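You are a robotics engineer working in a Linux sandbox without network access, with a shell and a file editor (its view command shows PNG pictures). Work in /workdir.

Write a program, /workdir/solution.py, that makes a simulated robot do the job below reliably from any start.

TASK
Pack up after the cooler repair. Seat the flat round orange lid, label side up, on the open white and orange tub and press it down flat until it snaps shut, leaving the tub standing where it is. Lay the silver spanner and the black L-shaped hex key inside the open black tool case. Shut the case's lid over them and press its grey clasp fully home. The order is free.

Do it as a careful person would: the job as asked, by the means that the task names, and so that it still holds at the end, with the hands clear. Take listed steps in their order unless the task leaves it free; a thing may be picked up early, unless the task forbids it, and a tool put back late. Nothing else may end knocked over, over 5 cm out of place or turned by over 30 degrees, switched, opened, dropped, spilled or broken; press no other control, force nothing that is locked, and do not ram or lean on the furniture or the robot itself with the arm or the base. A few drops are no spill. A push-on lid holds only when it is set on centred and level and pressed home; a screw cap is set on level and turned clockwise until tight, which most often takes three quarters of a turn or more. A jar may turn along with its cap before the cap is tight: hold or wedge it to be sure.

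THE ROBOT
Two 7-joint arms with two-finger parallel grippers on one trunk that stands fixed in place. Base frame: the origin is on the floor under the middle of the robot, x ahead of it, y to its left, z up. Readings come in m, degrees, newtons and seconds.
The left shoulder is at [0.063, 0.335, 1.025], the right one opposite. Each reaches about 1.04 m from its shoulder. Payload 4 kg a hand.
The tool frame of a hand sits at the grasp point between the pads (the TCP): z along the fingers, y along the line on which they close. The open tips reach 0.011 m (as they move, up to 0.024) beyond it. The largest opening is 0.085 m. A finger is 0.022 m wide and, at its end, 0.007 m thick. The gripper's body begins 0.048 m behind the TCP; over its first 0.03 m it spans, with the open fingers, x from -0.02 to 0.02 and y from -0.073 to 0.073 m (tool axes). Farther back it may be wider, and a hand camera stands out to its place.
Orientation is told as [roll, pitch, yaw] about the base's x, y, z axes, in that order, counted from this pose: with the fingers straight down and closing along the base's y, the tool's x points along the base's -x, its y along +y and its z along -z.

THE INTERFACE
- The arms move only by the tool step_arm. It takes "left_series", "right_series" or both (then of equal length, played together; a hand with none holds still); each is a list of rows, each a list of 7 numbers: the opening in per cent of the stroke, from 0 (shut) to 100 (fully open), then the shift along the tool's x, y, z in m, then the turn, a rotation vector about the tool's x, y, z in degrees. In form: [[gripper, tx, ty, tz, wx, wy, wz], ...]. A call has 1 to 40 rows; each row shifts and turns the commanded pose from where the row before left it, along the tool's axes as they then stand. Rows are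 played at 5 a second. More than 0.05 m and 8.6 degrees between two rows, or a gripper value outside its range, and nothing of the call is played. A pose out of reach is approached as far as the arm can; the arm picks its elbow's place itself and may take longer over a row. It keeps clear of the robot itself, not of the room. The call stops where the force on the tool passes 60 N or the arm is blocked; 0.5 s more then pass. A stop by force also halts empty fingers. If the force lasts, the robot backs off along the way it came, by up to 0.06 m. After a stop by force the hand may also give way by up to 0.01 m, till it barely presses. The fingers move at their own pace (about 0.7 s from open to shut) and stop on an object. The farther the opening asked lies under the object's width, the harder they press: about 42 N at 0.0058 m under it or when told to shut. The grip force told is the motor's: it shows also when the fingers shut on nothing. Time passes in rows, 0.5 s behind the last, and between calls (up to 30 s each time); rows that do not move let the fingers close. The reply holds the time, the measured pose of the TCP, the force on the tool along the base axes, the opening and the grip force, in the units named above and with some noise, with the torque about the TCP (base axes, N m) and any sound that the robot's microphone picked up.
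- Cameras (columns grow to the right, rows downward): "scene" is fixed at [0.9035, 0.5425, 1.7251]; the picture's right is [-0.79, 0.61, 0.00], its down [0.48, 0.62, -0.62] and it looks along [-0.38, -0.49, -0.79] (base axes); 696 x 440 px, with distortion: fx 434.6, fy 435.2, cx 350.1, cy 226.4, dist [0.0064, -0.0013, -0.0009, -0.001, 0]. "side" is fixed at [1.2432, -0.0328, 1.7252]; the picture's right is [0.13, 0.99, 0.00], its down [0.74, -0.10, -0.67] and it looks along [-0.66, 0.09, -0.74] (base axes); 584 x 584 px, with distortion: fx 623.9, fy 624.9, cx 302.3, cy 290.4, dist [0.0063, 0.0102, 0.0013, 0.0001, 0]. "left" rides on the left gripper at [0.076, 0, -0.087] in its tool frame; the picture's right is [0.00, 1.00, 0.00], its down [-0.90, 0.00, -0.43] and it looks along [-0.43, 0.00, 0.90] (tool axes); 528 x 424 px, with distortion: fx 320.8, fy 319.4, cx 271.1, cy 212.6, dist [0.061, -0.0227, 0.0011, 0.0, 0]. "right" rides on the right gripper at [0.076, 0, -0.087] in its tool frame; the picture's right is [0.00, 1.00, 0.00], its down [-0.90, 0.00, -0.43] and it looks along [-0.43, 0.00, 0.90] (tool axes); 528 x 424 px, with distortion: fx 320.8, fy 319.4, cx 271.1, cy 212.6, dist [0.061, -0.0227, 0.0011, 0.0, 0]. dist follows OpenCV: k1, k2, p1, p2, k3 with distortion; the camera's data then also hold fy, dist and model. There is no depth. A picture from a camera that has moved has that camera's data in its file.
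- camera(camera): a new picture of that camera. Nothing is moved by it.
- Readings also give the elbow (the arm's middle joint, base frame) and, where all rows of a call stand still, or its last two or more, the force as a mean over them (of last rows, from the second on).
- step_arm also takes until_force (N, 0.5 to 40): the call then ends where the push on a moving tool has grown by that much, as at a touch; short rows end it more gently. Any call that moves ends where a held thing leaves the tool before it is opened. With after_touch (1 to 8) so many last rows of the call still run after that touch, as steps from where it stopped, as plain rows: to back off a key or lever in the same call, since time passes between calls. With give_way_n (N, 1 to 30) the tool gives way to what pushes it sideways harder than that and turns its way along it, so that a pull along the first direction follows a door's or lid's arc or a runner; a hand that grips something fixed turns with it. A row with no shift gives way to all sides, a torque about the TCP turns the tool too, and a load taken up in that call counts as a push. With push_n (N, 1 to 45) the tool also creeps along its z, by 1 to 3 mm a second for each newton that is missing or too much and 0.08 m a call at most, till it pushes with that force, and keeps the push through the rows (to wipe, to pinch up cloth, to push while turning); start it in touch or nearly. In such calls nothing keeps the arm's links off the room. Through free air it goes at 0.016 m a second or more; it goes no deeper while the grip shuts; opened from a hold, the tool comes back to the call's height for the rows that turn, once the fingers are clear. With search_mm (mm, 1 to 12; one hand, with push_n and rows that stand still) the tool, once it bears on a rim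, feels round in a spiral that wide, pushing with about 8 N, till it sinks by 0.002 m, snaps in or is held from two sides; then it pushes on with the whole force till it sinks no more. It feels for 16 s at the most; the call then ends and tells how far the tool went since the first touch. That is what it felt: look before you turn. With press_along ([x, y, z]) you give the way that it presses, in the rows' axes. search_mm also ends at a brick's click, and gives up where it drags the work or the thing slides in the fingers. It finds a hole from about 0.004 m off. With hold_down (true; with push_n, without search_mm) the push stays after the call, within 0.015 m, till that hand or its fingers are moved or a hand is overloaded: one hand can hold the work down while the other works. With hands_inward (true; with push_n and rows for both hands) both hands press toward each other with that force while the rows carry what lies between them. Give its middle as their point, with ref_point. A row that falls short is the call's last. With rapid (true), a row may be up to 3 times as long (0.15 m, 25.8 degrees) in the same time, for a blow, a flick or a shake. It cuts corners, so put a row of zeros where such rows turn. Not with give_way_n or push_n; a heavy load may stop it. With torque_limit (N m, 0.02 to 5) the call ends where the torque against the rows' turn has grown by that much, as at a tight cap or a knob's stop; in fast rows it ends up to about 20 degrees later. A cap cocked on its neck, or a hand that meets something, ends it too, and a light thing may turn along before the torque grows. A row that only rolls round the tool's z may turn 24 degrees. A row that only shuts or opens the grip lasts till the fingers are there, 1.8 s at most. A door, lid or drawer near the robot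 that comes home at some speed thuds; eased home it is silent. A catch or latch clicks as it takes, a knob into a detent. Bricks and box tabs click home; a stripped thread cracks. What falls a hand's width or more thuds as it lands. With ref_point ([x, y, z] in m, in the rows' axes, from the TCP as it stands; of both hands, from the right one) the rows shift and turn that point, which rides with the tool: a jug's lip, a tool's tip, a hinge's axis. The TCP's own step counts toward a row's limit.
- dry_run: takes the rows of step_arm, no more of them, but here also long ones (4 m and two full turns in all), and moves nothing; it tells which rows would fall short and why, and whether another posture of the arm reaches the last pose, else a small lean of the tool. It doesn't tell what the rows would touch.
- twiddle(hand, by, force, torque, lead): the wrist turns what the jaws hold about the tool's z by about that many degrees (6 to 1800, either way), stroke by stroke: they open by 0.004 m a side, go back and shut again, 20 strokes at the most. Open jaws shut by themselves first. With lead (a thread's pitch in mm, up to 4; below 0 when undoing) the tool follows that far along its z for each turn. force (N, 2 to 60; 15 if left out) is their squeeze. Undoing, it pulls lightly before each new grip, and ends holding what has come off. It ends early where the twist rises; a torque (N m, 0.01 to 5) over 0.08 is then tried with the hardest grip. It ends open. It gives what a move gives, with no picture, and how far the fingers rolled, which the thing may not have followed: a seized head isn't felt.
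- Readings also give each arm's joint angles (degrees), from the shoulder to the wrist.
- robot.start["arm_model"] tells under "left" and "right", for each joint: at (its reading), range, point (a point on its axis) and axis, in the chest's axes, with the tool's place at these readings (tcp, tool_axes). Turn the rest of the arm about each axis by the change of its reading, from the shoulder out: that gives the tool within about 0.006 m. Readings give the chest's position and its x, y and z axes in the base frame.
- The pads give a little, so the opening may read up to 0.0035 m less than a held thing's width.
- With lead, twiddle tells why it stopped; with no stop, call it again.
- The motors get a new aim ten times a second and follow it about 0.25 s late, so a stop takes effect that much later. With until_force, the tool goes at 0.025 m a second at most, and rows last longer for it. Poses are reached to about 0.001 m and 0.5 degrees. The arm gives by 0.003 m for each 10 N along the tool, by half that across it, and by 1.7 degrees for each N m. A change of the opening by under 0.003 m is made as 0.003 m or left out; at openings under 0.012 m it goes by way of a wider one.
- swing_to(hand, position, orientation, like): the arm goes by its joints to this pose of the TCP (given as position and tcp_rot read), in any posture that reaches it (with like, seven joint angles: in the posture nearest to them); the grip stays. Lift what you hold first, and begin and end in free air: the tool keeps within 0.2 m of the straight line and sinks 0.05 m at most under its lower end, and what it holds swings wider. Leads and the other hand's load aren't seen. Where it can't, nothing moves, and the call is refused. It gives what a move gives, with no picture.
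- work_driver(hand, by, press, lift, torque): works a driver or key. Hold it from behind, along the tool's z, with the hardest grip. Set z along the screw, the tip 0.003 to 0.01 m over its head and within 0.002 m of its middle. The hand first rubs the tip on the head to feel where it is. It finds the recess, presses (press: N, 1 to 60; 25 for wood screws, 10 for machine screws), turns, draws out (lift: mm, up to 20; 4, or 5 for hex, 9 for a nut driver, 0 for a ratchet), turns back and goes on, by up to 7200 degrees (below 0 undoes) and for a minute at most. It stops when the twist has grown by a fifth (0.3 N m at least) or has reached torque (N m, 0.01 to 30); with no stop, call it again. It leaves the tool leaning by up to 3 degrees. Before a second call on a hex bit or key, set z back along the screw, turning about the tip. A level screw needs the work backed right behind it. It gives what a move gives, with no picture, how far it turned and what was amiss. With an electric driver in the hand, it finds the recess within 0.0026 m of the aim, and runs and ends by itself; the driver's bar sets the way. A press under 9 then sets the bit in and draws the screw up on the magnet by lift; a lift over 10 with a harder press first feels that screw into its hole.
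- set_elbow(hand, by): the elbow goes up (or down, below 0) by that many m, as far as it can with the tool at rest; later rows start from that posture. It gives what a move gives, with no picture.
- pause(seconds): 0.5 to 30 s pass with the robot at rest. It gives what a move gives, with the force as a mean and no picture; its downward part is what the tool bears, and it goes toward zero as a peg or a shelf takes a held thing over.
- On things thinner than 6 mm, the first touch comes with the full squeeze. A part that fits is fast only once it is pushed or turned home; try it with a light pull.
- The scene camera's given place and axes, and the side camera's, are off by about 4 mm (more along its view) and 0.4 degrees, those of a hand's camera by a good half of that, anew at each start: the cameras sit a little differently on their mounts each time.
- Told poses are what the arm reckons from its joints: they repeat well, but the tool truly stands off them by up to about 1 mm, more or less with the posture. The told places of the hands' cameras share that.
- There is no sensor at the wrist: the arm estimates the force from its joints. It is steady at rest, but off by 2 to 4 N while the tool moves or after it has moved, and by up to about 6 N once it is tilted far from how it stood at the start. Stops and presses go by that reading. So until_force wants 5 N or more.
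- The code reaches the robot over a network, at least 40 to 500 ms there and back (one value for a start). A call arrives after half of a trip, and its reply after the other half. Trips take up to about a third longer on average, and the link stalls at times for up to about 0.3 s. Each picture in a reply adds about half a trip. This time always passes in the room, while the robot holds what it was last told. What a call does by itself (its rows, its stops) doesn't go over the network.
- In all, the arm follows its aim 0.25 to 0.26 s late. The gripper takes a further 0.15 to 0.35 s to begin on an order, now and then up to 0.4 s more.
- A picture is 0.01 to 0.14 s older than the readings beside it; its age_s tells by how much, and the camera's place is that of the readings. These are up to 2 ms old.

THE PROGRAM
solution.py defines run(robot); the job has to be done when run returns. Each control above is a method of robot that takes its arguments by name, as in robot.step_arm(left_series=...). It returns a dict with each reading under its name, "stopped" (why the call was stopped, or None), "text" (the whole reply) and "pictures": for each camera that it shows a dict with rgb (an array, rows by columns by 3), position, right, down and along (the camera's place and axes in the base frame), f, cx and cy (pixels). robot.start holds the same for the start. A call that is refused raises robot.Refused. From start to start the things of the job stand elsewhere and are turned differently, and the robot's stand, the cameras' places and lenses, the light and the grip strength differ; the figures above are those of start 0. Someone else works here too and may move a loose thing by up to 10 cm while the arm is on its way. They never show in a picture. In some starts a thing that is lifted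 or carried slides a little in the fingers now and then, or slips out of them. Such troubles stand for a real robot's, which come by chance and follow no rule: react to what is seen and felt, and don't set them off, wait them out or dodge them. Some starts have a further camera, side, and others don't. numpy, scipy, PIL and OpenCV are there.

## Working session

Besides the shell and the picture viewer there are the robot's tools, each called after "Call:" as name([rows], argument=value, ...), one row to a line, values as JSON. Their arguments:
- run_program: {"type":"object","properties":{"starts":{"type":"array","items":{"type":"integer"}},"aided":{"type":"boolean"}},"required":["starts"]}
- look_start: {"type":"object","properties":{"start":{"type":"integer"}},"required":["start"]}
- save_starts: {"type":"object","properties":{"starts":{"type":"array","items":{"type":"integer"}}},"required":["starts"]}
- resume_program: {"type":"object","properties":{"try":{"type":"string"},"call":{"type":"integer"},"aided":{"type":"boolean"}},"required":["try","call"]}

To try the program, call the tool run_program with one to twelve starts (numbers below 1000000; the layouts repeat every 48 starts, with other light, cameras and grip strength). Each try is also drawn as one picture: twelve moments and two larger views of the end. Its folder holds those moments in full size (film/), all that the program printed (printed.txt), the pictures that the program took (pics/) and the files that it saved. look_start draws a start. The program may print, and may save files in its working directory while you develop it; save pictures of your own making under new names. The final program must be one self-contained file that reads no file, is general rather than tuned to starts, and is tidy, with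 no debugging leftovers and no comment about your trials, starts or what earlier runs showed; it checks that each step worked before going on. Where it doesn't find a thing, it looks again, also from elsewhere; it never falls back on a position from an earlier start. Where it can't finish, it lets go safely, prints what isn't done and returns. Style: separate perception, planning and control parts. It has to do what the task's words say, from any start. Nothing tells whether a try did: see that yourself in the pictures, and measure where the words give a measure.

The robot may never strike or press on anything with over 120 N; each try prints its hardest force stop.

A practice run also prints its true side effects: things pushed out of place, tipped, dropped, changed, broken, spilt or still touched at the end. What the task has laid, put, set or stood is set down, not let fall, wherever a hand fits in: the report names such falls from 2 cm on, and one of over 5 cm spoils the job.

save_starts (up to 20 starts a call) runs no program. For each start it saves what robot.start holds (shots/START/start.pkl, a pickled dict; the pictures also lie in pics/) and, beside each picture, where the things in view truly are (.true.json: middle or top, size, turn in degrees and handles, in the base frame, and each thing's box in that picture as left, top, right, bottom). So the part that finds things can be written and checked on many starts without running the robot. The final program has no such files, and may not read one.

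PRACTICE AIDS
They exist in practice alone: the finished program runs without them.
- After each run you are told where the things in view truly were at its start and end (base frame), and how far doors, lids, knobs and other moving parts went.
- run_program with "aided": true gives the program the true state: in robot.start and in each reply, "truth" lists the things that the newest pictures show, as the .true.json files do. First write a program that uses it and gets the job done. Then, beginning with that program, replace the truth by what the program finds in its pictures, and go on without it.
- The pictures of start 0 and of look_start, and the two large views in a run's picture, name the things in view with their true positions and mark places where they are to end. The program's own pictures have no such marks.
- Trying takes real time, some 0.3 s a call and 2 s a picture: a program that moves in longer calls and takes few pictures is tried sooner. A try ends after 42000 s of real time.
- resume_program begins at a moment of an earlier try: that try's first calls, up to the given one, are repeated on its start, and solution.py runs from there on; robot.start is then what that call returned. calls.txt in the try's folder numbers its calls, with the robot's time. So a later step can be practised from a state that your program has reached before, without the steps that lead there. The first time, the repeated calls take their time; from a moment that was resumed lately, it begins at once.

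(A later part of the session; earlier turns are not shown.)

```bash
cd /workdir && cat > /tmp/t.py <<'EOF'
import glob,re,numpy as np
for d in sorted(glob.glob('runs/02[1467]_start*')):
    out=[];cur=None
    for l in open(d+'/trace.txt'):
        m=re.match(r'\d+ (\d+) (\S+) ([lr]) \[([^\]]*)\] F \[[^\]]*\] w (\S+)',l)
        if not m: continue
        t=int(m[1]); p=np.array(eval(m[4])); w=float(m[5])
        for name in('spanner','hex key','lid'):
            k=re.search(r'\| '+name+r' \[\[([^\]]*)\] (\S+) ?(\S*?)\]',l)
            if k and 0.004<w<0.014:
                c=np.array(list(map(float,k[1].split())))
                if np.linalg.norm(c-p)<0.09:
                    if cur!=name: out.append(f'\n   {name}:'); cur=name
                    out.append(f"{t}s {np.hypot(*(c-p)[:2])*1000:.0f}/{(c-p)[2]*1000:.0f}/{k[3]}")
        if 'left the tool' in l and 'drag' not in l: out.append(f'SLIP@{t}'); cur=None
    print(d[5:],' '.join(out))
EOF
python3 /tmp/t.py | cut -c1-220
```

```text
021_start0 
   spanner: 36s 4/-24/1 38s 3/-23/1 39s 4/-23/1 44s 4/-23/1 47s 4/-23/1 49s 4/-24/1 
   hex key: 74s 18/-24/0 76s 18/-24/0 78s 18/-24/0 83s 18/-24/0 85s 18/-24/0 87s 18/-24/0 
   lid: 546s 73/-1/1 550s 73/-1/1 554s 73/-1/1 558s 73/-3/3 562s 73/-0/1 602s 73/-1/1 606s 72/-2/2 610s 72/-3/2 614s 73/-2/2 618s 72/-0/1 667s 72/-0/1 671s 72/-1/1 675s 73/-2/1 679s 72/-2/2 683s 72/-0/1 751s 72/-1/1 755s
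021_start1 
   spanner: 87s 1/-23/1 89s 1/-22/1 91s 1/-23/1 95s 4/-22/12 98s 13/-19/34 102s 1/-23/1 105s 1/-23/1 109s 1/-23/1 112s 1/-24/1 
   hex key: 149s 20/-23/0 151s 19/-24/0 153s 20/-24/0 159s 20/-24/0 163s 20/-23/0 166s 20/-23/0 
   lid: 581s 72/-1/1 586s 72/-1/1 589s 72/-1/1 592s 73/-2/1 596s 72/-1/1 650s 73/-1/0 653s 72/-1/0 656s 72/-1/1 660s 72/-1/1 735s 71/-1/1 739s 71/-1/1 741s 71/-1/1 744s 71/-2/1 754s 71/-1/1 757s 71/-1/1
021_start19 
   spanner: 43s 2/-22/1 45s 1/-22/1 46s 2/-21/1 50s 13/-17/42 54s 2/-21/1 57s 2/-22/1 59s 2/-22/1 
   hex key: 117s 17/-23/0 119s 17/-23/0 121s 17/-22/0 125s 4/-27/45 131s 25/-12/43 134s 16/-22/0 137s 16/-23/0 139s 16/-22/0 
   lid: 312s 69/-22/23 314s 69/-23/23 322s 71/-18/18 324s 74/-2/1
021_start8 
   spanner: 74s 3/-23/1 76s 2/-23/1 77s 2/-23/1 81s 7/-22/18 84s 13/-19/32 87s 2/-23/1 90s 2/-23/1 92s 2/-23/1 
   hex key: 123s 16/-24/0 125s 16/-23/0 131s 16/-24/0 133s 16/-23/0 135s 16/-23/0 164s 18/-24/0 166s 18/-24/0 168s 18/-24/0 170s 18/-24/0 173s 20/-23/53 179s 18/-25/0 181s 18/-24/0 183s 18/-25/0 
   lid: 433s 68/-1/1 437s 69/-1/1 439s 69/-2/2 441s 68/-2/2 445s 69/-1/1 488s 67/-2/2 490s 68/-2/2 492s 68/-1/2 496s 68/-1/1 537s 68/-1/1 540s 69/-2/2 542s 68/-2/2 545s 69/-1/2 549s 69/-0/1 588s 68/-1/2 590s 68/-2/2 592s
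024_start0 
   spanner: 38s 3/-24/1 39s 2/-25/1 41s 1/-25/1 46s 2/-24/1 49s 2/-25/1 51s 2/-25/1 
   hex key: 80s 17/-23/0 SLIP@82 
   hex key: 106s 18/-23/0 108s 18/-24/0 109s 17/-24/0 114s 18/-24/0 117s 17/-23/0 
   spanner: 119s 45/-24/1 
   hex key: 119s 18/-24/0 
   lid: 307s 72/-1/1 311s 70/-13/13 315s 70/-13/13 325s 71/-9/9 326s 72/-9/9 329s 71/-9/9 331s 72/-1/1
024_start1 
   spanner: 53s 1/-23/1 55s 1/-22/1 59s 4/-22/12 62s 13/-19/34 66s 1/-23/1 70s 1/-23/0 72s 1/-23/0 
   hex key: 112s 19/-23/0 114s 19/-24/0 116s 19/-23/0 123s 19/-23/0 126s 19/-24/0 129s 19/-23/0 
   lid: 457s 73/-1/1 460s 73/-1/1 471s 72/-1/1 473s 72/-2/1 476s 72/-1/1
024_start19 
   spanner: 43s 2/-22/1 45s 2/-21/1 46s 1/-22/1 SLIP@48 
   spanner: 74s 2/-22/1 75s 1/-21/1 SLIP@77 
   spanner: 102s 1/-22/1 104s 1/-22/1 106s 1/-22/1 110s 15/-16/42 113s 1/-21/1 116s 1/-22/1 118s 1/-22/1 
   hex key: 183s 16/-23/0 185s 17/-22/0 187s 17/-23/1 SLIP@189 
   hex key: 214s 15/-25/0 216s 15/-24/0 218s 16/-24/0 220s 16/-24/0 226s 26/-12/36 229s 15/-26/4 230s 16/-27/9 233s 15/-27/10 235s 15/-26/9 
   lid: 414s 72/-1/0 417s 72/-2/1 424s 71/-3/3 428s 71/-2/1
024_start8 
   spanner: 40s 6/-24/1 42s 5/-24/1 43s 6/-24/1 47s 9/-22/29 50s 5/-24/1 52s 6/-24/1 55s 5/-23/1 57s 5/-24/1 
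   hex key: 86s 16/-23/0 88s 15/-24/0 90s 15/-24/0 93s 25/-13/45 100s 15/-24/0 101s 15/-23/0 103s 15/-23/0 105s 15/-23/0 107s 16/-23/0 
   lid: 322s 68/-1/2 324s 68/-2/2 334s 69/-2/2 334s 68/-2/2 337s 68/-0/1
026_start2 
   spanner: 65s 4/-24/1 67s 4/-24/1 68s 4/-24/1 73s 5/-24/1 76s 5/-23/1 78s 5/-24/1 
   hex key: 104s 16/-25/0 105s 16/-24/0 108s 16/-24/0 111s 16/-24/1 114s 16/-24/1 116s 16/-25/0
027_start2 
   spanner: 37s 13/-24/1 38s 12/-24/1 40s 12/-24/1 46s 12/-24/1 48s 12/-23/1 50s 13/-24/1 
   hex key: 74s 15/-25/0 76s 15/-25/0 77s 15/-25/0 82s 16/-24/0 84s 15/-25/0 86s 15/-25/0 
   lid: 247s 70/-1/1 249s 72/-0/1 260s 71/-1/1 260s 71/-1/1 263s 72/-1/1
027_start3 
   spanner: 42s 2/-23/1 43s 1/-23/1 45s 1/-24/1 48s 17/-18/36 51s 16/-19/37 54s 2/-25/2 56s 1/-25/2 58s 2/-25/1 
   hex key: 85s 17/-21/0 87s 18/-21/0 SLIP@90 
   hex key: 113s 17/-22/180 114s 16/-21/180 SLIP@118 
   hex key: 182s 17/-24/0 SLIP@184 
   lid: 327s 71/0/1 332s 71/-1/1 334s 71/-1/2 341s 71/-1/2 345s 71/-1/1
```

```bash
cd /workdir && wc -l src/* && cat mk.sh && cat src/p0*.py src/p1*.py
```

```text
   132 src/p0_head.py
   204 src/p1_things.py
   493 src/p2_perception.py
   726 src/p3_planning.py
   668 src/p4_control.py
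    47 src/p5_job.py
  2270 total
#!/bin/bash
cd /workdir; cat src/p*.py "$@" > solution.py; python3 -m pyflakes solution.py 2>/dev/null | head; python3 -c "import ast;ast.parse(open('solution.py').read())"
"""Pack up after the cooler repair.

The spanner and the hex key are laid in the tool case, the case is eased shut and
its clasp pressed home, and the orange lid is seated on the tub and snapped on.

Parts: geometry, the things' shapes, perception, planning, control, the job.
Lengths are in metres in the base frame, angles in degrees unless they are joints'.
"""
import contextlib
import copy
import heapq
import itertools
import re
from collections import defaultdict, namedtuple

import cv2
import numpy as np
from scipy import ndimage
from scipy.spatial.distance import cdist
from scipy.spatial.transform import Rotation

# ================================================================ geometry

UP = np.array([0.0, 0.0, 1.0])
FINGERS_DOWN = np.diag([-1.0, 1.0, -1.0])
HANDS = ("left", "right")

Pose = namedtuple("Pose", "p R")    # place, and axes as columns


def other_hand(hand):
    return "right" if hand == "left" else "left"


def unit(v):
    return np.asarray(v, float) / np.linalg.norm(v)


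def cos(angle):
    return np.cos(np.radians(angle))


def sin(angle):
    return np.sin(np.radians(angle))


def heading(yaw):
    """The level direction at this yaw."""
    return np.stack([cos(yaw), sin(yaw), np.zeros_like(yaw, float)], -1)


def yaw_of(v):
    return np.degrees(np.arctan2(v[1], v[0]))


def wrapped(angle, period=360):
    return (angle + period / 2) % period - period / 2


def turn(axis, angle):
    return Rotation.from_rotvec(np.radians(angle) * unit(axis)).as_matrix()


def yawed(yaw):
    c, s = cos(yaw), sin(yaw)
    return np.array([[c, -s, 0.0], [s, c, 0.0], [0.0, 0.0, 1.0]])


def turn_between(R, Q):
    """The rotation vector, in R's own axes, that takes R to Q."""
    return Rotation.from_matrix(R.T @ Q).as_rotvec(degrees=True)


def tool_axes(z, x):
    """Axes with the fingers along z and the camera's side as near to x as can be."""
    z = unit(z)
    x = unit(x - z * (x @ z))
    return np.column_stack([x, np.cross(z, x), z])


def leaning(lean, yaw):
    """The fingers' direction, tipped from straight down toward this yaw."""
    return sin(lean) * heading(yaw) - cos(lean) * UP


def shifted(pose, by):
    return Pose(pose.p + by, pose.R)


def level_gap(a, b):
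    return float(np.hypot(a[0] - b[0], a[1] - b[1]))


def between(a, b, step, step_turn):
    """Poses along the straight way from a to b, without a itself."""
    spin = turn_between(a.R, b.R)
    n = int(max(np.linalg.norm(b.p - a.p) / step, np.linalg.norm(spin) / step_turn)) + 1
    parts = np.arange(1, n + 1) / n
    turns = Rotation.from_rotvec(np.outer(parts, spin), degrees=True).as_matrix()
    return [Pose(a.p + t * (b.p - a.p), a.R @ Q) for t, Q in zip(parts, turns)]


def traced(poses, step=0.03, step_turn=12):
    """The way through these poses in small steps."""
    return poses[:1] + [x for a, b in zip(poses, poses[1:]) for x in between(a, b, step, step_turn)]


class Block:
    """A box, whose upright edges may be rounded out by a radius: with no width, a cylinder."""

    def __init__(self, centre, half, axes=np.eye(3), radius=0.0, margin=0.005):
        self.centre, self.half, self.axes = np.asarray(centre, float), np.asarray(half, float), axes
        self.radius, self.margin = radius, margin

    @classmethod
    def spanning(cls, origin, axes, low, high, **more):
        low, high = np.array(low), np.array(high)
        return cls(origin + axes @ (low + high) / 2, (high - low) / 2, axes, **more)

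    def distance(self, points):
        out = np.abs((points - self.centre) @ self.axes) - self.half
        side = np.hypot(np.maximum(out[..., 0], 0), np.maximum(out[..., 1], 0)) - self.radius
        return np.hypot(np.maximum(side, 0), np.maximum(out[..., 2], 0))

    def corners(self, grow=0.0):
        signs = np.array(list(itertools.product((-1, 1), repeat=3)))
        points = signs * (self.half + grow)
        if self.radius:
            points = (points[:, None] + self.radius * heading(np.arange(0, 360, 30))).reshape(-1, 3)
        return self.centre + points @ self.axes.T


# ================================================================ the things' shapes

BENCH = 0.880               # height of the bench top
LID_RADIUS = 0.059
LID_HEIGHT = 0.0095
LABEL_RADIUS = 0.0415
TUB_RADIUS = 0.055
TUB_HEIGHT = 0.089
LID_ON_TUB = 0.094          # height of the lid's top while it lies loose on the tub


def on_bench(x, y, height=0.0):
    return np.array([x, y, BENCH + height])


def upright_cylinder(foot, radius, height, margin=0.005):
    return Block(foot + UP * height / 2, (0, 0, height / 2), radius=radius, margin=margin)


def tub_block(rim):
    return upright_cylinder(on_bench(*rim[:2]), TUB_RADIUS, TUB_HEIGHT)


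def lid_block(top):
    return upright_cylinder(top - UP * LID_HEIGHT, LID_RADIUS, LID_HEIGHT, margin=0.002)


class Placed:
    """Something that stands on the bench, with its own level axes."""

    def __init__(self, x, y, yaw):
        self.origin, self.yaw, self.axes = on_bench(x, y), yaw, yawed(yaw)

    def at(self, *local):
        return self.origin + np.array(local, float).squeeze() @ self.axes.T

    def box(self, low, high, **more):
        return Block.spanning(self.origin, self.axes, low, high, **more)

    def moved_from(self, before):
        """How far it has moved, with a turn counted at a tenth of a metre from its middle."""
        return level_gap(self.origin, before.origin) + 0.1 * np.radians(abs(wrapped(self.yaw - before.yaw)))


class Bench(Placed):
    """The bench, from its front left corner; its x leads inward from the front edge."""

    def depth(self, points):
        return (points - self.origin) @ self.axes[:, 0]

    def holds(self, points):
        local = (points - self.origin) @ self.axes
        return (local[..., 0] > 0) & (local[..., 1] < 0)

    def blocks(self):
        return {"bench": self.box((0, -2.2, -0.3), (1.2, 0, 0), margin=0.002),
                "chair": self.box((0.15, 0.02, -0.5), (1.2, 0.6, 0.12), margin=0.01)}


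class Cooler(Placed):
    HALF = np.array([0.162, 0.275])
    RED_HEIGHT, HEIGHT = 0.19, 0.315

    def red_part(self):
        return self.box((*-self.HALF, 0), (*self.HALF, self.RED_HEIGHT))

    def blocks(self):
        wide, long = self.HALF
        return {"cooler": self.box((-wide, -long, 0), (wide, long, self.HEIGHT), margin=0.018),
                "cooler handles": self.box((-0.085, -long - 0.035, 0), (0.085, long + 0.035, 0.1), margin=0.01),
                "cooler latch": self.box((-wide - 0.025, -0.06, 0), (wide + 0.025, 0.06, 0.08), margin=0.01)}


class Case(Placed):
    """The tool case, from the middle of its floor; its x leads from the hinge to the clasp."""
    HALF = np.array([0.098, 0.129])
    INNER = np.array([0.09, 0.12])
    FLOOR, WALL, TOP = 0.004, 0.026, 0.035
    HINGE = np.array([-0.101, 0.0, 0.028])
    CLASP = np.array([0.1035, 0.0, 0.012])
    FLAP_LENGTH, FLAP_WIDTH = 0.030, 0.028
    LID_LENGTH = 0.2
    STAYS_OPEN = (85, 106)      # between these angles; from less the lid falls shut

    def __init__(self, x, y, yaw, opening):
        super().__init__(x, y, yaw)
        self.opening = opening

    def lid_axes(self, opening):
        c, s = cos(opening), sin(opening)
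        return self.axes @ np.array([[c, 0, -s], [0, 1, 0], [s, 0, c]])

    def tray(self):
        return self.box((*-self.HALF, 0), (*self.HALF, self.WALL), margin=0.002)

    def lid(self, opening=None):
        axes = self.lid_axes(self.opening if opening is None else opening)
        return Block.spanning(self.at(self.HINGE), axes, (0.002, -self.HALF[1], -0.002),
                              (self.LID_LENGTH, self.HALF[1], 0.007), margin=0.004)

    def shell(self):
        return [self.tray(), self.lid()]

    def outlined(self):
        """The blocks whose edges show against the bench, each with the spacing of the points to look at."""
        body = self.box((*-self.HALF, 0.004), (*self.HALF, (self.WALL if self.opening else self.TOP) - 0.001))
        flap = self.box((self.HALF[0], -self.FLAP_WIDTH / 2, 0.012), (0.133, self.FLAP_WIDTH / 2, 0.019))
        return [(body, 0.014), (flap, 0.004)]

    def floor(self):
        return self.box((*-self.INNER, self.FLOOR), (*self.INNER, self.FLOOR))

    def flap(self):
        """The clasp, as it sticks out when it is open."""
        half = self.FLAP_WIDTH / 2
        return self.box((self.HALF[0], -half, 0.006), (self.CLASP[0] + self.FLAP_LENGTH, half, 0.016), margin=0.002)

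    def handle(self):
        return self.box((-0.055, -self.HALF[1] - 0.037, 0), (0.055, -self.HALF[1], 0.02), margin=0.002)

    def blocks(self):
        return {"case": self.tray(), "case lid": self.lid(), "case handle": self.handle(), "clasp": self.flap()}

    def room_inside(self, points):
        """How far these points lie inside the walls, at the least."""
        return (self.INNER - np.abs((points - self.origin) @ self.axes)[..., :2]).min((-1, -2))


class Tool(Placed):
    """A flat tool, from the place where it is gripped; its x runs along the shaft."""

    def __init__(self, kind, x, y, yaw, mirrored=False, level=0.0):
        super().__init__(x, y, yaw)
        self.kind, self.mirrored = kind, mirrored
        self.level = level      # of what it lies on, over the bench

    def outline(self):
        """Points along the tool's middle line."""
        return self.at(self.kind.spine * (1, -1 if self.mirrored else 1, 0))

    def put(self, origin, spin):
        return Tool(self.kind, *origin[:2], self.yaw + spin, self.mirrored, self.level)

    def riding(self, before, after):
        """Where it lies once the thing that it lies in has moved."""
        return self.put(after.at((self.origin - before.origin) @ before.axes), after.yaw - before.yaw)


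class ToolKind:
    """A tool's shape: straight bars (from, to, width), and free ends (place, direction)."""

    def __init__(self, name, bars, ends, grip_width, thickness):
        self.name, self.grip_width, self.thickness = name, grip_width, thickness
        self.bars, self.ends = bars, ends
        self.spine = np.vstack([np.linspace((*a, 0), (*b, 0), 8) for a, b, _ in bars])


SPANNER = ToolKind("spanner", [((-0.072, 0), (0.072, 0), 0.012)],
                   [((-0.074, 0), 180), ((0.074, 0), 0)], grip_width=0.011, thickness=0.007)
HEX_KEY = ToolKind("hex key", [((-0.054, 0), (0.036, 0), 0.005), ((0.038, 0.006), (0.038, 0.031), 0.005)],
                   [((-0.055, 0), 180), ((0.038, 0.033), 90)], grip_width=0.005, thickness=0.005)
TOOLS = (SPANNER, HEX_KEY)


class Scene:
    """What is known of the bench and the things on it. Of lid and tub: the middle of the top.

    tools holds those that lie on the bench, stowed those that lie in the case, by their kind.
    """

    def __init__(self):
        self.bench = self.cooler = self.case = self.tub = self.lid = None
        self.tools, self.stowed, self.clutter = {}, {}, []
        self.case_in_sight = False
        self.case_home = None       # where the case is to be left
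        self.case_handled = False   # whether the robot has touched it since it was last seen

    def lid_is_on_tub(self):
        return self.lid is not None and self.lid[2] > BENCH + TUB_HEIGHT

    def move_case(self, case):
        if self.case is None:
            self.case_home = case.origin
        elif not self.case_handled and level_gap(case.origin, self.case.origin) > 0.02:
            self.case_home = self.case_home + case.origin - self.case.origin    # someone else wants it there
        self.stowed = {kind: tool.riding(self.case, case) for kind, tool in self.stowed.items()}
        self.case, self.case_handled = case, False

    def blocks(self):
        blocks = {f"clutter {i}": block for i, block in enumerate(self.clutter)}
        for thing in (self.bench, self.cooler, self.case):
            blocks.update(thing.blocks() if thing else {})
        if self.tub is not None:
            blocks["tub"] = tub_block(self.tub)
        if self.lid is not None:
            blocks["lid"] = lid_block(self.lid)
        return blocks

    def standing(self, but=()):
        """The things on the bench, which hide it from a camera."""
        return [block for name, block in self.blocks().items()
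                if not name.startswith(("bench", "chair", "clutter", *but))]
```

```bash
cd /workdir && cat src/p3*.py
```

```text
# ================================================================ planning

STROKE = 0.085      # the gripper's largest opening


def tip_reach(opening):
    """How far the finger tips stand beyond the TCP; they swing forward as they shut."""
    return np.sqrt(0.0575 ** 2 - (0.037 - (STROKE - opening) / 2) ** 2) - 0.033


FINGER_BALLS = 10   # so many of a hand's balls, the first ones, are its fingers


def hand_balls(opening):
    """Balls (x, y, z, radius in the tool's axes) that fill the hand up to the wrist."""
    tip, half = tip_reach(opening), opening / 2
    finger = [(x, half + 0.004, tip - back, 0.007) for x in (-0.005, 0.005) for back in (0.007, 0.019)]
    finger += [(0, half + 0.008, tip - 0.033, 0.013)]
    linkage = [(0, half + 0.015, tip - 0.05, 0.018), (0, 0.039 + 0.38 * half, -0.052, 0.02),
               (0, 0.046 + 0.15 * half, -0.075, 0.019), (0.056, 0.027, -0.15, 0.024)]
    middle = [(0, 0, -0.07, 0.028), (-0.04, 0, -0.1, 0.024), (0.081, 0, -0.097, 0.026),
              (0.056, 0, -0.15, 0.024), (0, 0, -0.31, 0.06)]
    middle += [(0, 0, z, 0.043) for z in (-0.11, -0.145, -0.18, -0.215, -0.255)]
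    mirror = np.array([1, -1, 1, 1])
    return np.vstack([finger, finger * mirror, linkage, linkage * mirror, middle])


def carried(balls, poses):
    """The balls in the base frame, for each of these poses of the tool."""
    places, axes = np.array([pose.p for pose in poses]), np.array([pose.R for pose in poses])
    centres = places[:, None] + np.einsum("nij,bj->nbi", axes, balls[:, :3])
    return np.concatenate([centres, np.broadcast_to(balls[:, 3:], (*centres.shape[:2], 1))], -1)


class Arm:
    """One arm's kinematics, from the model that the robot gives. Joint angles are in radians."""
    WRIST = 0.31    # from the wrist's middle to the TCP

    def __init__(self, start, hand):
        model, chest = start["arm_model"][hand], np.array(start["chest axes"]).T
        origin = np.array(start["chest position"])
        self.zero = np.radians(model["at"])
        self.low, self.high = np.radians(model["range"]).T
        self.points = np.array(model["point"]) @ chest.T + origin
        self.axes = np.array([unit(axis) for axis in model["axis"]]) @ chest.T
        self.tool = Pose(chest @ model["tcp"] + origin,
                         Rotation.from_matrix(chest @ np.array(model["tool_axes"]).T).as_matrix())
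        self.cross = np.array([np.cross(np.eye(3), axis) for axis in self.axes])
        self.shoulder = self.points[1]

    def forward(self, q):
        """The tool's pose, and a point on each joint's axis and that axis."""
        d = (q - self.zero)[:, None, None]
        turns = np.eye(3) + np.sin(d) * self.cross + (1 - np.cos(d)) * self.cross @ self.cross
        R, t = np.eye(3), np.zeros(3)
        points, axes = np.empty((7, 3)), np.empty((7, 3))
        for i in range(7):
            points[i], axes[i] = R @ self.points[i] + t, R @ self.axes[i]
            R = R @ turns[i]
            t = points[i] - R @ self.points[i]
        return Pose(R @ self.tool.p + t, R @ self.tool.R), points, axes

    def link_balls(self, q):
        """Balls that fill the forearm and the outer part of the upper arm."""
        _, points, _ = self.forward(q)
        centres = np.vstack([np.linspace(points[5], points[3], 7)[1:], np.linspace(points[3], points[1], 8)[1:5]])
        return np.column_stack([centres, np.full(len(centres), 0.055)])

    def balls(self, q, hand):
        """The hand's balls and the links', in this posture."""
        return np.vstack([carried(hand, [self.forward(q)[0]])[0], self.link_balls(q)])

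    def stretch(self, poses):
        """How far the wrist is from the shoulder, for each pose."""
        return np.linalg.norm([pose.p - self.WRIST * pose.R[:, 2] - self.shoulder for pose in poses], axis=1)

    def solve(self, goal, q, rounds=25):
        """The posture near q that reaches the pose, whatever the joints' ranges; or None."""
        for _ in range(rounds):
            pose, points, axes = self.forward(q)
            error = np.r_[goal.p - pose.p, 0.3 * Rotation.from_matrix(goal.R @ pose.R.T).as_rotvec()]
            if error @ error < 1e-7:
                return q
            J = np.vstack([np.cross(axes, pose.p - points).T, 0.3 * axes.T])
            change = J.T @ np.linalg.solve(J @ J.T + 1e-4 * np.eye(6), error)
            q = q + change * min(1, 0.5 / np.abs(change).max())
        return None

    def within(self, q, spare=0.07):
        return q is not None and (q > self.low + spare).all() and (q < self.high - spare).all()

    def follow(self, q, poses):
        """The postures that the arm runs through along these poses, or None if it cannot."""
        postures = []
        for pose in poses:
            before, q = q, self.solve(pose, q, 12)
            if not self.within(q) or np.abs(q - before).max() > 0.7:
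                return None
            postures.append(q)
        return postures

    def strain(self, q):
        """How awkward a posture is: near the joints' ends, twisted, or with a straight wrist."""
        nearness = np.minimum(q - self.low, self.high - q)
        return (2 * np.sum(np.maximum(0.4 - nearness, 0) ** 2) + 0.1 * q[2] ** 2 + 0.015 * (q[4] ** 2 + q[6] ** 2)
                + max(0.3 - abs(q[5]), 0))

    def postures(self, pose):
        """Different postures that reach the pose with the elbow up, the easiest first."""
        wrist = pose.p - self.WRIST * pose.R[:, 2] - self.shoulder
        found = []
        for twist, (roll, bend) in itertools.product((0, -0.7, 0.7), ((0, 1), (1.6, 1.2), (-1.6, 1.2), (0, -0.7))):
            q = np.array([-np.arctan2(wrist[1], wrist[0]) + twist, 0.4, twist, 1.5, roll, bend, 0.0])
            spin = self.forward(q)[0].R.T @ pose.R[:, 0]
            q[6] = np.arctan2(spin[1], spin[0])
            q = self.solve(pose, q)
            if q is not None:
                q = (q + np.pi) % (2 * np.pi) - np.pi
                if self.within(q) and all(np.abs(q - other).max() > 0.25 for other in found):
                    found.append(q)
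        return sorted(found, key=self.strain)


class Option:
    """One way to do a step: a hand, the poses it goes through, and what that costs.

    touches names the things that the fingers may touch, ignores those left out of the check.
    load holds balls for what the hand carries. Further details become attributes.
    """

    def __init__(self, cost, hand, poses, opening=0.0, touches=(), ignores=(), load=None, **details):
        self.cost, self.hand, self.poses, self.opening = cost, hand, poses, opening
        self.touches, self.ignores, self.load = touches, ignores, load
        self.postures = self.route = None   # filled in by the planner; no route means a straight way
        vars(self).update(details)

    def resembles(self, other):
        mine, its = self.poses[0], other.poses[0]
        return (self.hand == other.hand and np.linalg.norm(mine.p - its.p) < 0.04
                and np.linalg.norm(turn_between(mine.R, its.R)) < 12)


def loaded_hand(opening, load):
    """A hand's balls with its load's put first, and how many of them are meant to touch things."""
    balls = hand_balls(opening)
    return (balls, FINGER_BALLS) if load is None else (np.vstack([load, balls]), FINGER_BALLS + len(load))


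class Planner:
    """Picks among options those that the arm reaches clear of everything, and finds the way there."""
    ENOUGH_ROOM = 0.025
    TRAVEL_ROOMS = (0.06, 0.02)     # the room that is wished for on the way, and the least
    LONGEST, SHORTEST = 0.726, 0.25     # from shoulder to wrist

    def __init__(self, arms, scene, postures, failed=()):
        self.arms, self.postures, self.failed, self.reserved = arms, dict(postures), failed, {}
        self.blocks = scene.blocks()
        self.blocks["pole"] = Block((-0.05, 0, 1.3), (0, 0, 0.6), radius=0.03, margin=0.015)
        self.blocks["platform"] = Block((0.05, 0, 0.7), (0.125, 0.46, 0.04), margin=0.015)
        for hand, arm in arms.items():
            self.blocks[hand + " shoulder"] = Block(arm.shoulder - 0.14 * UP, (0, 0, 0.16), radius=0.05)

    def supposing(self, hand, q):
        """A planner for the time when this arm stands in that posture."""
        later = copy.copy(self)
        later.postures = {**self.postures, hand: q}
        return later

    def with_blocks(self, changes):
        """A planner for the time when these things stand elsewhere, or are gone (None)."""
        later = copy.copy(self)
        later.blocks = {name: block for name, block in {**self.blocks, **changes}.items() if block}
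        return later

    def reserving(self, plan):
        """A planner for the other arm, which keeps out of all the room that this plan needs."""
        later, arm = copy.copy(self), self.arms[plan.hand]
        balls = loaded_hand(plan.opening, plan.load)[0]
        postures = [self.postures[plan.hand], *plan.postures[::3], plan.postures[-1]]
        later.reserved = {plan.hand: np.vstack([arm.balls(q, balls) for q in postures])}
        return later

    def other_arm(self, hand):
        other = other_hand(hand)
        if other in self.reserved:
            return self.reserved[other]
        return self.arms[other].balls(self.postures[other], hand_balls(STROKE / 2))

    def room(self, balls, other_arm, touching=0, touches=(), ignores=()):
        """The least clearance of these balls (poses by balls by 4); the first ones may touch some things."""
        least = 1.0
        for name, block in self.blocks.items():
            if name not in ignores:
                mine = balls[:, touching:] if name in touches else balls
                least = min(least, (block.distance(mine[..., :3]) - mine[..., 3]).min() - block.margin)
        flat = balls.reshape(-1, 4)
        return min(least, (cdist(flat[:, :3], other_arm[:, :3]) - flat[:, 3:] - other_arm[:, 3]).min() - 0.015)

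    def within_reach(self, option):
        stretch = self.arms[option.hand].stretch(option.poses)
        return self.SHORTEST < stretch.min() and stretch.max() < self.LONGEST

    def plans(self, options, tries=40):
        """The options that can be done, the best first, each with its postures and route."""
        others = {hand: self.other_arm(hand) for hand in HANDS}
        ranked = []
        for option in filter(self.within_reach, options):
            stretch = self.arms[option.hand].stretch(option.poses)
            balls, touching = loaded_hand(option.opening, option.load)
            room = self.room(carried(balls, traced(option.poses)), others[option.hand],
                             touching, option.touches, option.ignores)
            if room > 0:
                option.cost += 1.5 * max(1 - room / self.ENOUGH_ROOM, 0) ** 2 + 15 * max(stretch.max() - 0.7, 0)
                option.cost += 0.6 * sum(map(option.resembles, self.failed))
                ranked.append(option)
        ranked.sort(key=lambda option: option.cost)
        ready = []
        for option in ranked[:tries] + [None]:
            ready.sort(key=lambda plan: plan.cost)
            while ready and (option is None or ready[0].cost < option.cost + 0.2 or len(ready) > 7):
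                plan = ready.pop(0)
                if plan.route is None or self.find_route(plan, others[plan.hand]):
                    yield plan
            if option and self.find_postures(option, others[option.hand]):
                ready.append(option)

    def best(self, options):
        return next(self.plans(options), None)

    def travelling_hand(self, option):
        """Empty hands travel open, so that their camera sees."""
        return loaded_hand(STROKE if option.load is None else option.opening, option.load)[0]

    def clear_on_the_way(self, hand, postures, balls, other_arm, wanted):
        """Whether a way keeps its distance; near its ends, no more than the ends have is asked."""
        rooms = np.array([self.room(self.arms[hand].balls(q, balls)[None], other_arm) for q in postures])
        count = np.arange(len(rooms))
        asked = np.minimum(rooms[0] + 0.003 * count, rooms[-1] + 0.003 * count[::-1]) - 0.004
        return rooms[-1] > 0 and (rooms > np.minimum(asked, wanted)).all()

    def find_postures(self, option, other_arm):
        arm, now = self.arms[option.hand], self.postures[option.hand]
        way = traced(option.poses)
        firsts = [(q, True) for q in arm.postures(way[0])[:4]]
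        straight = arm.follow(now, between(arm.forward(now)[0], way[0], 0.03, 8))
        if straight and self.clear_on_the_way(option.hand, [now] + straight, self.travelling_hand(option),
                                              other_arm, self.TRAVEL_ROOMS[0]):
            firsts.insert(0, (straight[-1], False))
        found = []
        for first, swung in firsts:
            postures = arm.follow(first, way)
            if postures and self.room(np.array([arm.link_balls(q) for q in postures]), other_arm) > 0.01:
                travel = 0.25 + 0.04 * np.abs(first - now).max() if swung else 0
                found.append((max(map(arm.strain, postures)) + travel, postures, [] if swung else None))
        if found:
            strain, option.postures, option.route = min(found, key=lambda entry: entry[0])
            option.cost += strain
        return bool(found)

    def find_route(self, option, other_arm):
        return any(self.find_roomy_route(option, other_arm, wanted) for wanted in self.TRAVEL_ROOMS)

    def find_roomy_route(self, option, other_arm, wanted):
        """Postures to swing through to the option's first one: directly, or by way of higher ones."""
        hand, arm = option.hand, self.arms[option.hand]
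        start, goal = self.postures[hand], option.postures[0]
        balls = self.travelling_hand(option)

        def raised(q):
            pose = arm.forward(q)[0]
            shifts = [0.1 * UP, -0.1 * pose.R[:, 2], 0.2 * UP - 0.06 * pose.R[:, 2], (1.27 - pose.p[2]) * UP]
            ways = [arm.follow(q, between(pose, shifted(pose, shift), 0.05, 90)) for shift in shifts]
            return [way[-1] for way in ways if way]

        def drawn_in(q):
            return np.array([q[0], -0.2, 0.0, 1.3, q[4], np.clip(q[5], -1.3, 1.3), q[6]])

        nodes = [start, goal] + raised(start) + raised(goal) + [drawn_in(start), drawn_in(goal)]
        queue, done = [(0.0, [0])], set()
        while queue:
            length, path = heapq.heappop(queue)
            if path[-1] in done:
                continue
            if len(path) > 1:
                a, b = nodes[path[-2]], nodes[path[-1]]
                steps = np.linspace(a, b, int(np.abs(b - a).max() / 0.07) + 2)
                if not self.clear_on_the_way(hand, steps, balls, other_arm, wanted):
                    continue
            done.add(path[-1])
            if path[-1] == 1:
                option.route = [q for i, j in zip(path, path[1:]) for q in self.short_swings(arm, nodes[i], nodes[j])]
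                return True
            for j in set(range(len(nodes))) - done:
< truncated lines 294-428 >
....room_inside(outlines), room_between(outlines, stowed)
        costs = (30 * np.maximum(0.04 - to_walls, 0) + 20 * np.maximum(0.055 - to_tools, 0)
                 + 6 * np.maximum(0.02 - spots[:, 0], 0)
                 + (0 if stowed else 4 * np.maximum(0.045 - np.abs(spots[:, 1]), 0)))
        return np.where((to_walls < 0.018) | (to_tools < 0.032), np.inf, costs)

    return tool_place_options(planner, hand, tool, grip, case.at(spots), Case.FLOOR - tool.level, costs_of)


def relay_options(planner, scene, hand, tool, grip):
    """Free places on the bench from which the hand nearer to the case can take the tool."""
    shoulder = min((arm.shoulder for arm in planner.arms.values()), key=lambda p: level_gap(p, scene.case.origin))
    places = work_area(0.0, 0.03).reshape(-1, 3)
    places = places[np.linalg.norm((places - shoulder)[:, :2], axis=1) < 0.66]
    away = (places - shoulder)[:, :2]
    others = [other for kind, other in scene.tools.items() if kind is not tool.kind]

    def costs_of(outlines, yaw):
        rooms = [block.distance(outlines).min(1) for block in scene.standing() + scene.clutter]
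        room = np.min([*rooms, room_between(outlines, others), scene.bench.depth(outlines).min(1)], axis=0)
        costs = (20 * np.maximum(0.06 - room, 0) + 5 * np.maximum(np.linalg.norm(away, axis=1) - 0.52, 0)
                 + np.abs(wrapped(yaw - yaw_of(away.T), 180)) / 90)
        return np.where(room < 0.03, np.inf, costs)

    return tool_place_options(planner, hand, tool, grip, places, -tool.level, costs_of)


def plan_tool_transfer(planner, scene, tool, placing):
    """A grip on the tool with which it can also be laid down in one of placing's ways."""
    def places(option):
        return placing(planner, scene, option.hand, tool, option.poses[1])

    def reaches_places(option):
        return planner.within_reach(option) and next(places(option), None) is not None

    found = []
    for grip in itertools.islice(planner.plans(filter(reaches_places, tool_grip_options(tool))), 16):
        if found and (len(found) > 3 or grip.cost + 0.6 > min(found)[0]):
            break
        place = planner.supposing(grip.hand, grip.postures[-1]).best(places(grip))
        if place:
            found.append((grip.cost + place.cost, len(found), grip))
    return min(found)[2] if found else None


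RAKE_OPENING = 0.04


def raking_options(planner, scene, tool):
    """The open finger tips come down behind the tool and draw it sideways toward the arm."""
    others = [other for kind, other in scene.tools.items() if kind is not tool.kind]
    for hand, far, lean in itertools.product(HANDS, (0.09, 0.06, 0.035), (20, 30, 40, 48)):
        outward = tool.axes[:, 1] * np.sign(tool.axes[:, 1] @ (tool.origin - planner.arms[hand].shoulder))
        there = tool.put(tool.origin - far * outward, 0).outline()
        rooms = [block.distance(there).min() for block in scene.standing()]
        if min(*rooms, room_between(there[None], others)[0], scene.bench.depth(there).min()) > 0.025:
            R = tool_axes(leaning(lean, yaw_of(outward)), outward)
            behind = tool.kind.grip_width / 2 + 0.012
            down, drawn = (tip_on(tool.origin + x * outward + 0.001 * UP, R, RAKE_OPENING) for x in (behind, -far))
            above = shifted(down, 0.02 * UP)
            off = shifted(drawn, 0.012 * outward + 0.015 * UP)
            yield Option(lean / 50 + 15 * (0.09 - far), hand,
                         [backed_off(above, 0.1), above, down, drawn, off, backed_off(off, 0.1)],
                         RAKE_OPENING, ("bench",))


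# ---------------------------------------------------------------- ways to shut the case

STRADDLE_OPENING, STRADDLE_DEPTH = 0.046, 0.02


def straddle_poses(case, side, z, radius, flip):
    """The open fingers take the lid's side edge between them, lower it and draw out from under it."""
    outward = side * case.axes[:, 1]
    nearly_shut = np.degrees((0.003 + 0.014 / np.hypot(z[0], z[1])) / radius)
    openings = np.linspace(case.opening, nearly_shut, 11)
    poses = []
    for opening, play in zip(openings, [0.017, 0.008] + [0] * 9):
        along, _, over = case.lid_axes(opening).T
        edge = case.at(Case.HINGE) + radius * along + Case.HALF[1] * outward - 0.002 * over
        y = unit(np.cross(z, along))
        y *= np.sign(y @ over)
        tcp = edge + (STRADDLE_OPENING / 2 - play) * y + (STRADDLE_DEPTH - tip_reach(STRADDLE_OPENING)) * z
        poses.append(Pose(tcp, np.column_stack([np.cross(flip * y, z), flip * y, z])))
    sliding_off = shifted(poses[-1], 0.026 * outward)
    return [backed_off(poses[0], 0.09), *poses, sliding_off, backed_off(sliding_off, 0.08)], openings


def lowering_options(case):
    body = hand_balls(STRADDLE_OPENING)[FINGER_BALLS:]
    for side, lean, swivel, radius, flip in itertools.product(
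            (1, -1), (42, 52, 62), (0, -18, 18, -35, 35), (0.17, 0.13, 0.1), (1, -1)):
        z = leaning(lean, case.yaw - side * 90 + swivel)
        poses, openings = straddle_poses(case, side, z, radius, flip)
        balls = carried(body, poses[1:-2])
        room = min((case.lid(opening).distance(b[:, :3]) - b[:, 3]).min() for opening, b in zip(openings, balls))
        if room > 0.004:
            for hand in HANDS:
                yield Option(abs(lean - 55) / 40 + (swivel / 40) ** 2 + 8 * (0.17 - radius), hand, poses,
                             STRADDLE_OPENING, ("case", "case handle"), ("case lid",))


PINCH_OPENING = 0.043


def clasp_pose(case, R, out, up):
    """The pose in which the finger tips' edge toward the case is this far out and up from the clasp's pivot."""
    ahead = case.axes[:, 0]
    side = np.sign(R[:, 0] @ ahead) * FINGER_HALF_WIDTH * R[:, 0]
    return Pose(case.at(Case.CLASP) + out * ahead + up * UP + side - tip_reach(0.02) * R[:, 2], R)


def clasp_axes(case, lean, side):
    return tool_axes(leaning(lean, case.yaw), side * case.axes[:, 0])


def clasp_lift(case, lean, side):
    """The fingers come down beside the open flap, pinch it, and raise it along its arc."""
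    R, slope = clasp_axes(case, lean, side), np.tan(np.radians(max(lean, 0)))
    out = max(0.0195 + 0.007 * slope, 0.007 + 0.03 * slope)
    up = 2 * FINGER_HALF_WIDTH * sin(max(-lean, 0)) - 0.008     # the tips' lower edge just clears the bench
    arc = [clasp_pose(case, R, out - 0.025 * (1 - cos(t)), up + 0.025 * sin(t)) for t in range(0, 51, 10)]
    return [shifted(arc[0], 0.035 * UP), *arc]


def clasp_push(case, lean, side):
    """Where the shut fingers stand before the raised flap, too low to ride over it."""
    return clasp_pose(case, clasp_axes(case, lean, side), 0.04, 0.013)


def clasp_options(case):
    for hand, lean, side in itertools.product(HANDS, (0, -12, -24, 10, 18, 24, 29), (1, -1)):
        lift, push = clasp_lift(case, lean, side), clasp_push(case, lean, side)
        hover = backed_off(lift[1], 0.1)
        poses = [hover, *lift, shifted(push, 0.006 * case.axes[:, 0]), shifted(push, -0.024 * case.axes[:, 0])]
        slant = abs(lean - side * 21)   # of the camera's sight of the flap
        yield Option((max(lean, 0) / 22) ** 2 + abs(lean) / 60 + (slant / 60) ** 2, hand, poses, PINCH_OPENING,
                     ("bench", "clasp"), ("case", "case lid"), lean=lean, side=side)


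def holding_poses(case, back, R):
    touch = tip_on(case.at(-back, 0, Case.TOP), R)
    return [backed_off(touch, 0.1), shifted(touch, 0.015 * UP), touch]


def holding_options(planner, hand, case):
    """The other hand's finger tips hold the shut lid down, in line with the clasp."""
    for back in (0.01, 0.04, 0.06):
        point = case.at(-back, 0, Case.TOP)
        for cost, R in fingertip_axes(planner, hand, point, (0, 20, 33, 45, 54), (0, -30, 30, -60, 60)):
            yield Option(0.6 * cost + 5 * back, hand, holding_poses(case, back, R),
                         touches=("case", "case lid"), back=back)


def plan_clasping(planner, case):
    """A way for one hand at the clasp that leaves the other room to hold the case."""
    found = []
    for pinch in itertools.islice(planner.plans(clasp_options(case)), 5):
        if found and pinch.cost + 0.8 > min(found)[0]:
            break
        hold = plan_holding(planner, pinch, case)
        if hold:
            found.append((pinch.cost + hold.cost, len(found), pinch))
    return min(found)[2] if found else None


def plan_holding(planner, pinch, case):
    later = planner.supposing(pinch.hand, pinch.postures[0]).reserving(pinch)
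    return later.best(holding_options(planner, other_hand(pinch.hand), case))


DRAG_OPENING = 0.06


def case_drag_options(planner, case, shift):
    """Both finger tips, wide apart, bear on the shut case and slide it without turning it."""
    top = case.at(0, 0, Case.TOP)
    for hand, lean, swivel in itertools.product(HANDS, (0, 20, 32, 42, 50), (0, -30, 30)):
        outward = yaw_of(top - planner.arms[hand].shoulder) + swivel
        down = tip_on(top, tool_axes(leaning(lean, outward), heading(outward)), DRAG_OPENING)
        there = shifted(down, shift)
        yield Option(lean / 50 + abs(swivel) / 200, hand,
                     [backed_off(down, 0.11), shifted(down, 0.015 * UP), down, there, shifted(there, 0.03 * UP),
                      backed_off(there, 0.11)], DRAG_OPENING, ("case", "case lid"))


def plan_case_shift(planner, scene):
    """The least shift of the case that brings its clasp within easy reach; None if there is none."""
    case, others = scene.case, scene.standing(but=("case", "clasp")) + scene.clutter
    inward = yaw_of(on_bench(0.2, 0) - case.origin)

    def room(shift):
        points = case.at(np.mgrid[-0.1:0.135:0.029, -0.165:0.135:0.029, :1].reshape(3, -1).T) + shift
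        return min(*(block.distance(points).min() for block in others), scene.bench.depth(points).min() + 0.03)

    found, least_room = [], min(0.015, room(np.zeros(3)) - 0.002)
    for far, swivel in [(0, 0), *itertools.product((0.04, 0.08, 0.12, 0.16), (0, -40, 40))]:
        shift = far * heading(inward + swivel)
        if found and min(found)[0] < 2.6 + 6 * far:
            break
        if min(room(part * shift) for part in (0.33, 0.66, 1)) > least_room:
            there = Case(*(case.origin + shift)[:2], case.yaw, 0)
            pinch = plan_clasping(planner.with_blocks(there.blocks()), there)
            if pinch:
                found.append((pinch.cost + 6 * far + (far > 0), tuple(shift)))
    return np.array(min(found)[1]) if found else None


# ---------------------------------------------------------------- ways to put the lid on the tub

OVER_EDGE = 0.028   # the lid's middle stays this far inside the bench's edge
LID_BITE, LID_OPENING = 0.012, 0.038


def lid_grip_pose(bench, lid, yaw, roll):
    """Level fingers, one over the other, on the rim that juts over the bench's edge."""
    z = heading(bench.yaw + yaw)
    tips = lid - (LID_RADIUS - LID_BITE) * heading(bench.yaw + np.clip(yaw, -27, 27))
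    tips[2] = BENCH + 0.0058
    return Pose(tips - tip_reach(LID_HEIGHT) * z, np.column_stack([np.cross(roll * UP, z), roll * UP, z]))


def lid_grip_options(bench, lid):
    inward = bench.axes[:, 0]
    for hand, yaw, roll in itertools.product(HANDS, (0, *range(15, 76, 10), *range(-15, -76, -10)), (1, -1)):
        grip = lid_grip_pose(bench, lid, yaw, roll)
        lifted = [shifted(grip, up * UP + far * inward) for up, far in ((0.024, 0), (0.06, 0.02), (0.095, 0.05))]
        yield Option((max(abs(yaw) - 35, 0) / 25) ** 2, hand, [backed_off(grip, 0.05), grip, *lifted],
                     LID_OPENING, ("bench",), ("lid",))


def lid_load(in_hand):
    """Balls for the lid, whose top's middle is at in_hand in the tool's axes."""
    angles = np.arange(0, 360, 30)
    centres = in_hand * (1, 0, 1) + 0.051 * np.column_stack([cos(angles), 0 * angles, sin(angles)])
    return np.column_stack([centres, np.full(len(centres), 0.009)])


def lid_place_poses(tub, in_hand, R):
    """The lid is laid on the rim as near the middle as the lower finger lets it, then pushed on."""
    z, tip = R[:, 2], tip_reach(LID_HEIGHT)
    aside = max(abs(in_hand[0]) - FINGER_HALF_WIDTH, 0)
    short = np.sqrt((TUB_RADIUS + 0.005) ** 2 - aside ** 2) - (in_hand[2] - tip)
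    laid = Pose(tub - short * z - R @ (in_hand * (1, 0, 1)) + (LID_HEIGHT / 2 + 0.0007) * UP, R)
    pushed = Pose(tub - (LID_RADIUS - 0.002 + tip_reach(0)) * z + 0.003 * UP, R)
    before = shifted(pushed, -(short + 0.018) * z - 0.006 * UP)     # the tipped lid's near edge rises as it goes
    above = shifted(laid, 0.025 * UP)
    return [shifted(above, 0.045 * UP - 0.125 * z), above, laid, backed_off(laid, 0.035), before, pushed,
            shifted(before, 0.04 * UP - 0.05 * z)]


def lid_place_options(hand, tub, in_hand, R):
    for spin in range(-180, 180, 12):
        yield Option(abs(spin) / 200, hand, lid_place_poses(tub, in_hand, yawed(spin) @ R), LID_OPENING,
                     ("tub",), load=lid_load(in_hand))


def plan_watching(planner, placing, tub, avoid=()):
    """A place for the other hand's camera that sees the tub and the lid that is brought to it."""
    watcher = other_hand(placing.hand)
    options = viewing_options(planner.supposing(placing.hand, placing.postures[0]), tub, [watcher], avoid)
    return planner.reserving(placing).best(options)


def plan_lid_grip(planner, bench, lid, tub):
    """A grip on the jutting lid from which it can be taken to the tub."""
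    found = []
    for grip in itertools.islice(planner.plans(lid_grip_options(bench, lid)), 6):
        if found and grip.cost + 0.5 > min(found)[0]:
            break
        pose, later = grip.poses[1], planner.supposing(grip.hand, grip.postures[-1]).with_blocks({"lid": None})
        place = later.best(lid_place_options(grip.hand, tub, (lid - pose.p) @ pose.R, pose.R))
        if place:
            found.append((grip.cost + place.cost + (place.route is not None), len(found), grip))
    if not found:
        return None
    total, _, grip = min(found)
    grip.cost = total
    return grip


def plan_lid_slide(planner, scene):
    """The place on the bench's edge to which the lid can be slid, and from which it can be taken."""
    bench, lid = scene.bench, scene.lid
    in_the_way = scene.standing(but=("lid",)) + scene.clutter
    nearest = lid - (bench.depth(lid) - OVER_EDGE) * bench.axes[:, 0]
    found = []
    for aside in (0, 0.04, -0.04, 0.08, -0.08, 0.13, -0.13, 0.18, -0.18):
        goal = nearest + aside * bench.axes[:, 1]
        if found and min(found)[0] < 1.6 + 4 * abs(aside):
            break
        rooms = np.min([block.distance(np.linspace(lid, goal, 12)) for block in in_the_way], axis=0)
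        if bench.holds(goal + 0.07 * bench.axes[:, 1]) and rooms.min() > min(LID_RADIUS + 0.004, rooms[0] - 0.002):
            grip = plan_lid_grip(planner, bench, goal, scene.tub)
            if grip:
                found.append((grip.cost + 4 * abs(aside), tuple(goal)))
    return np.array(min(found)[1]) if found else None
```

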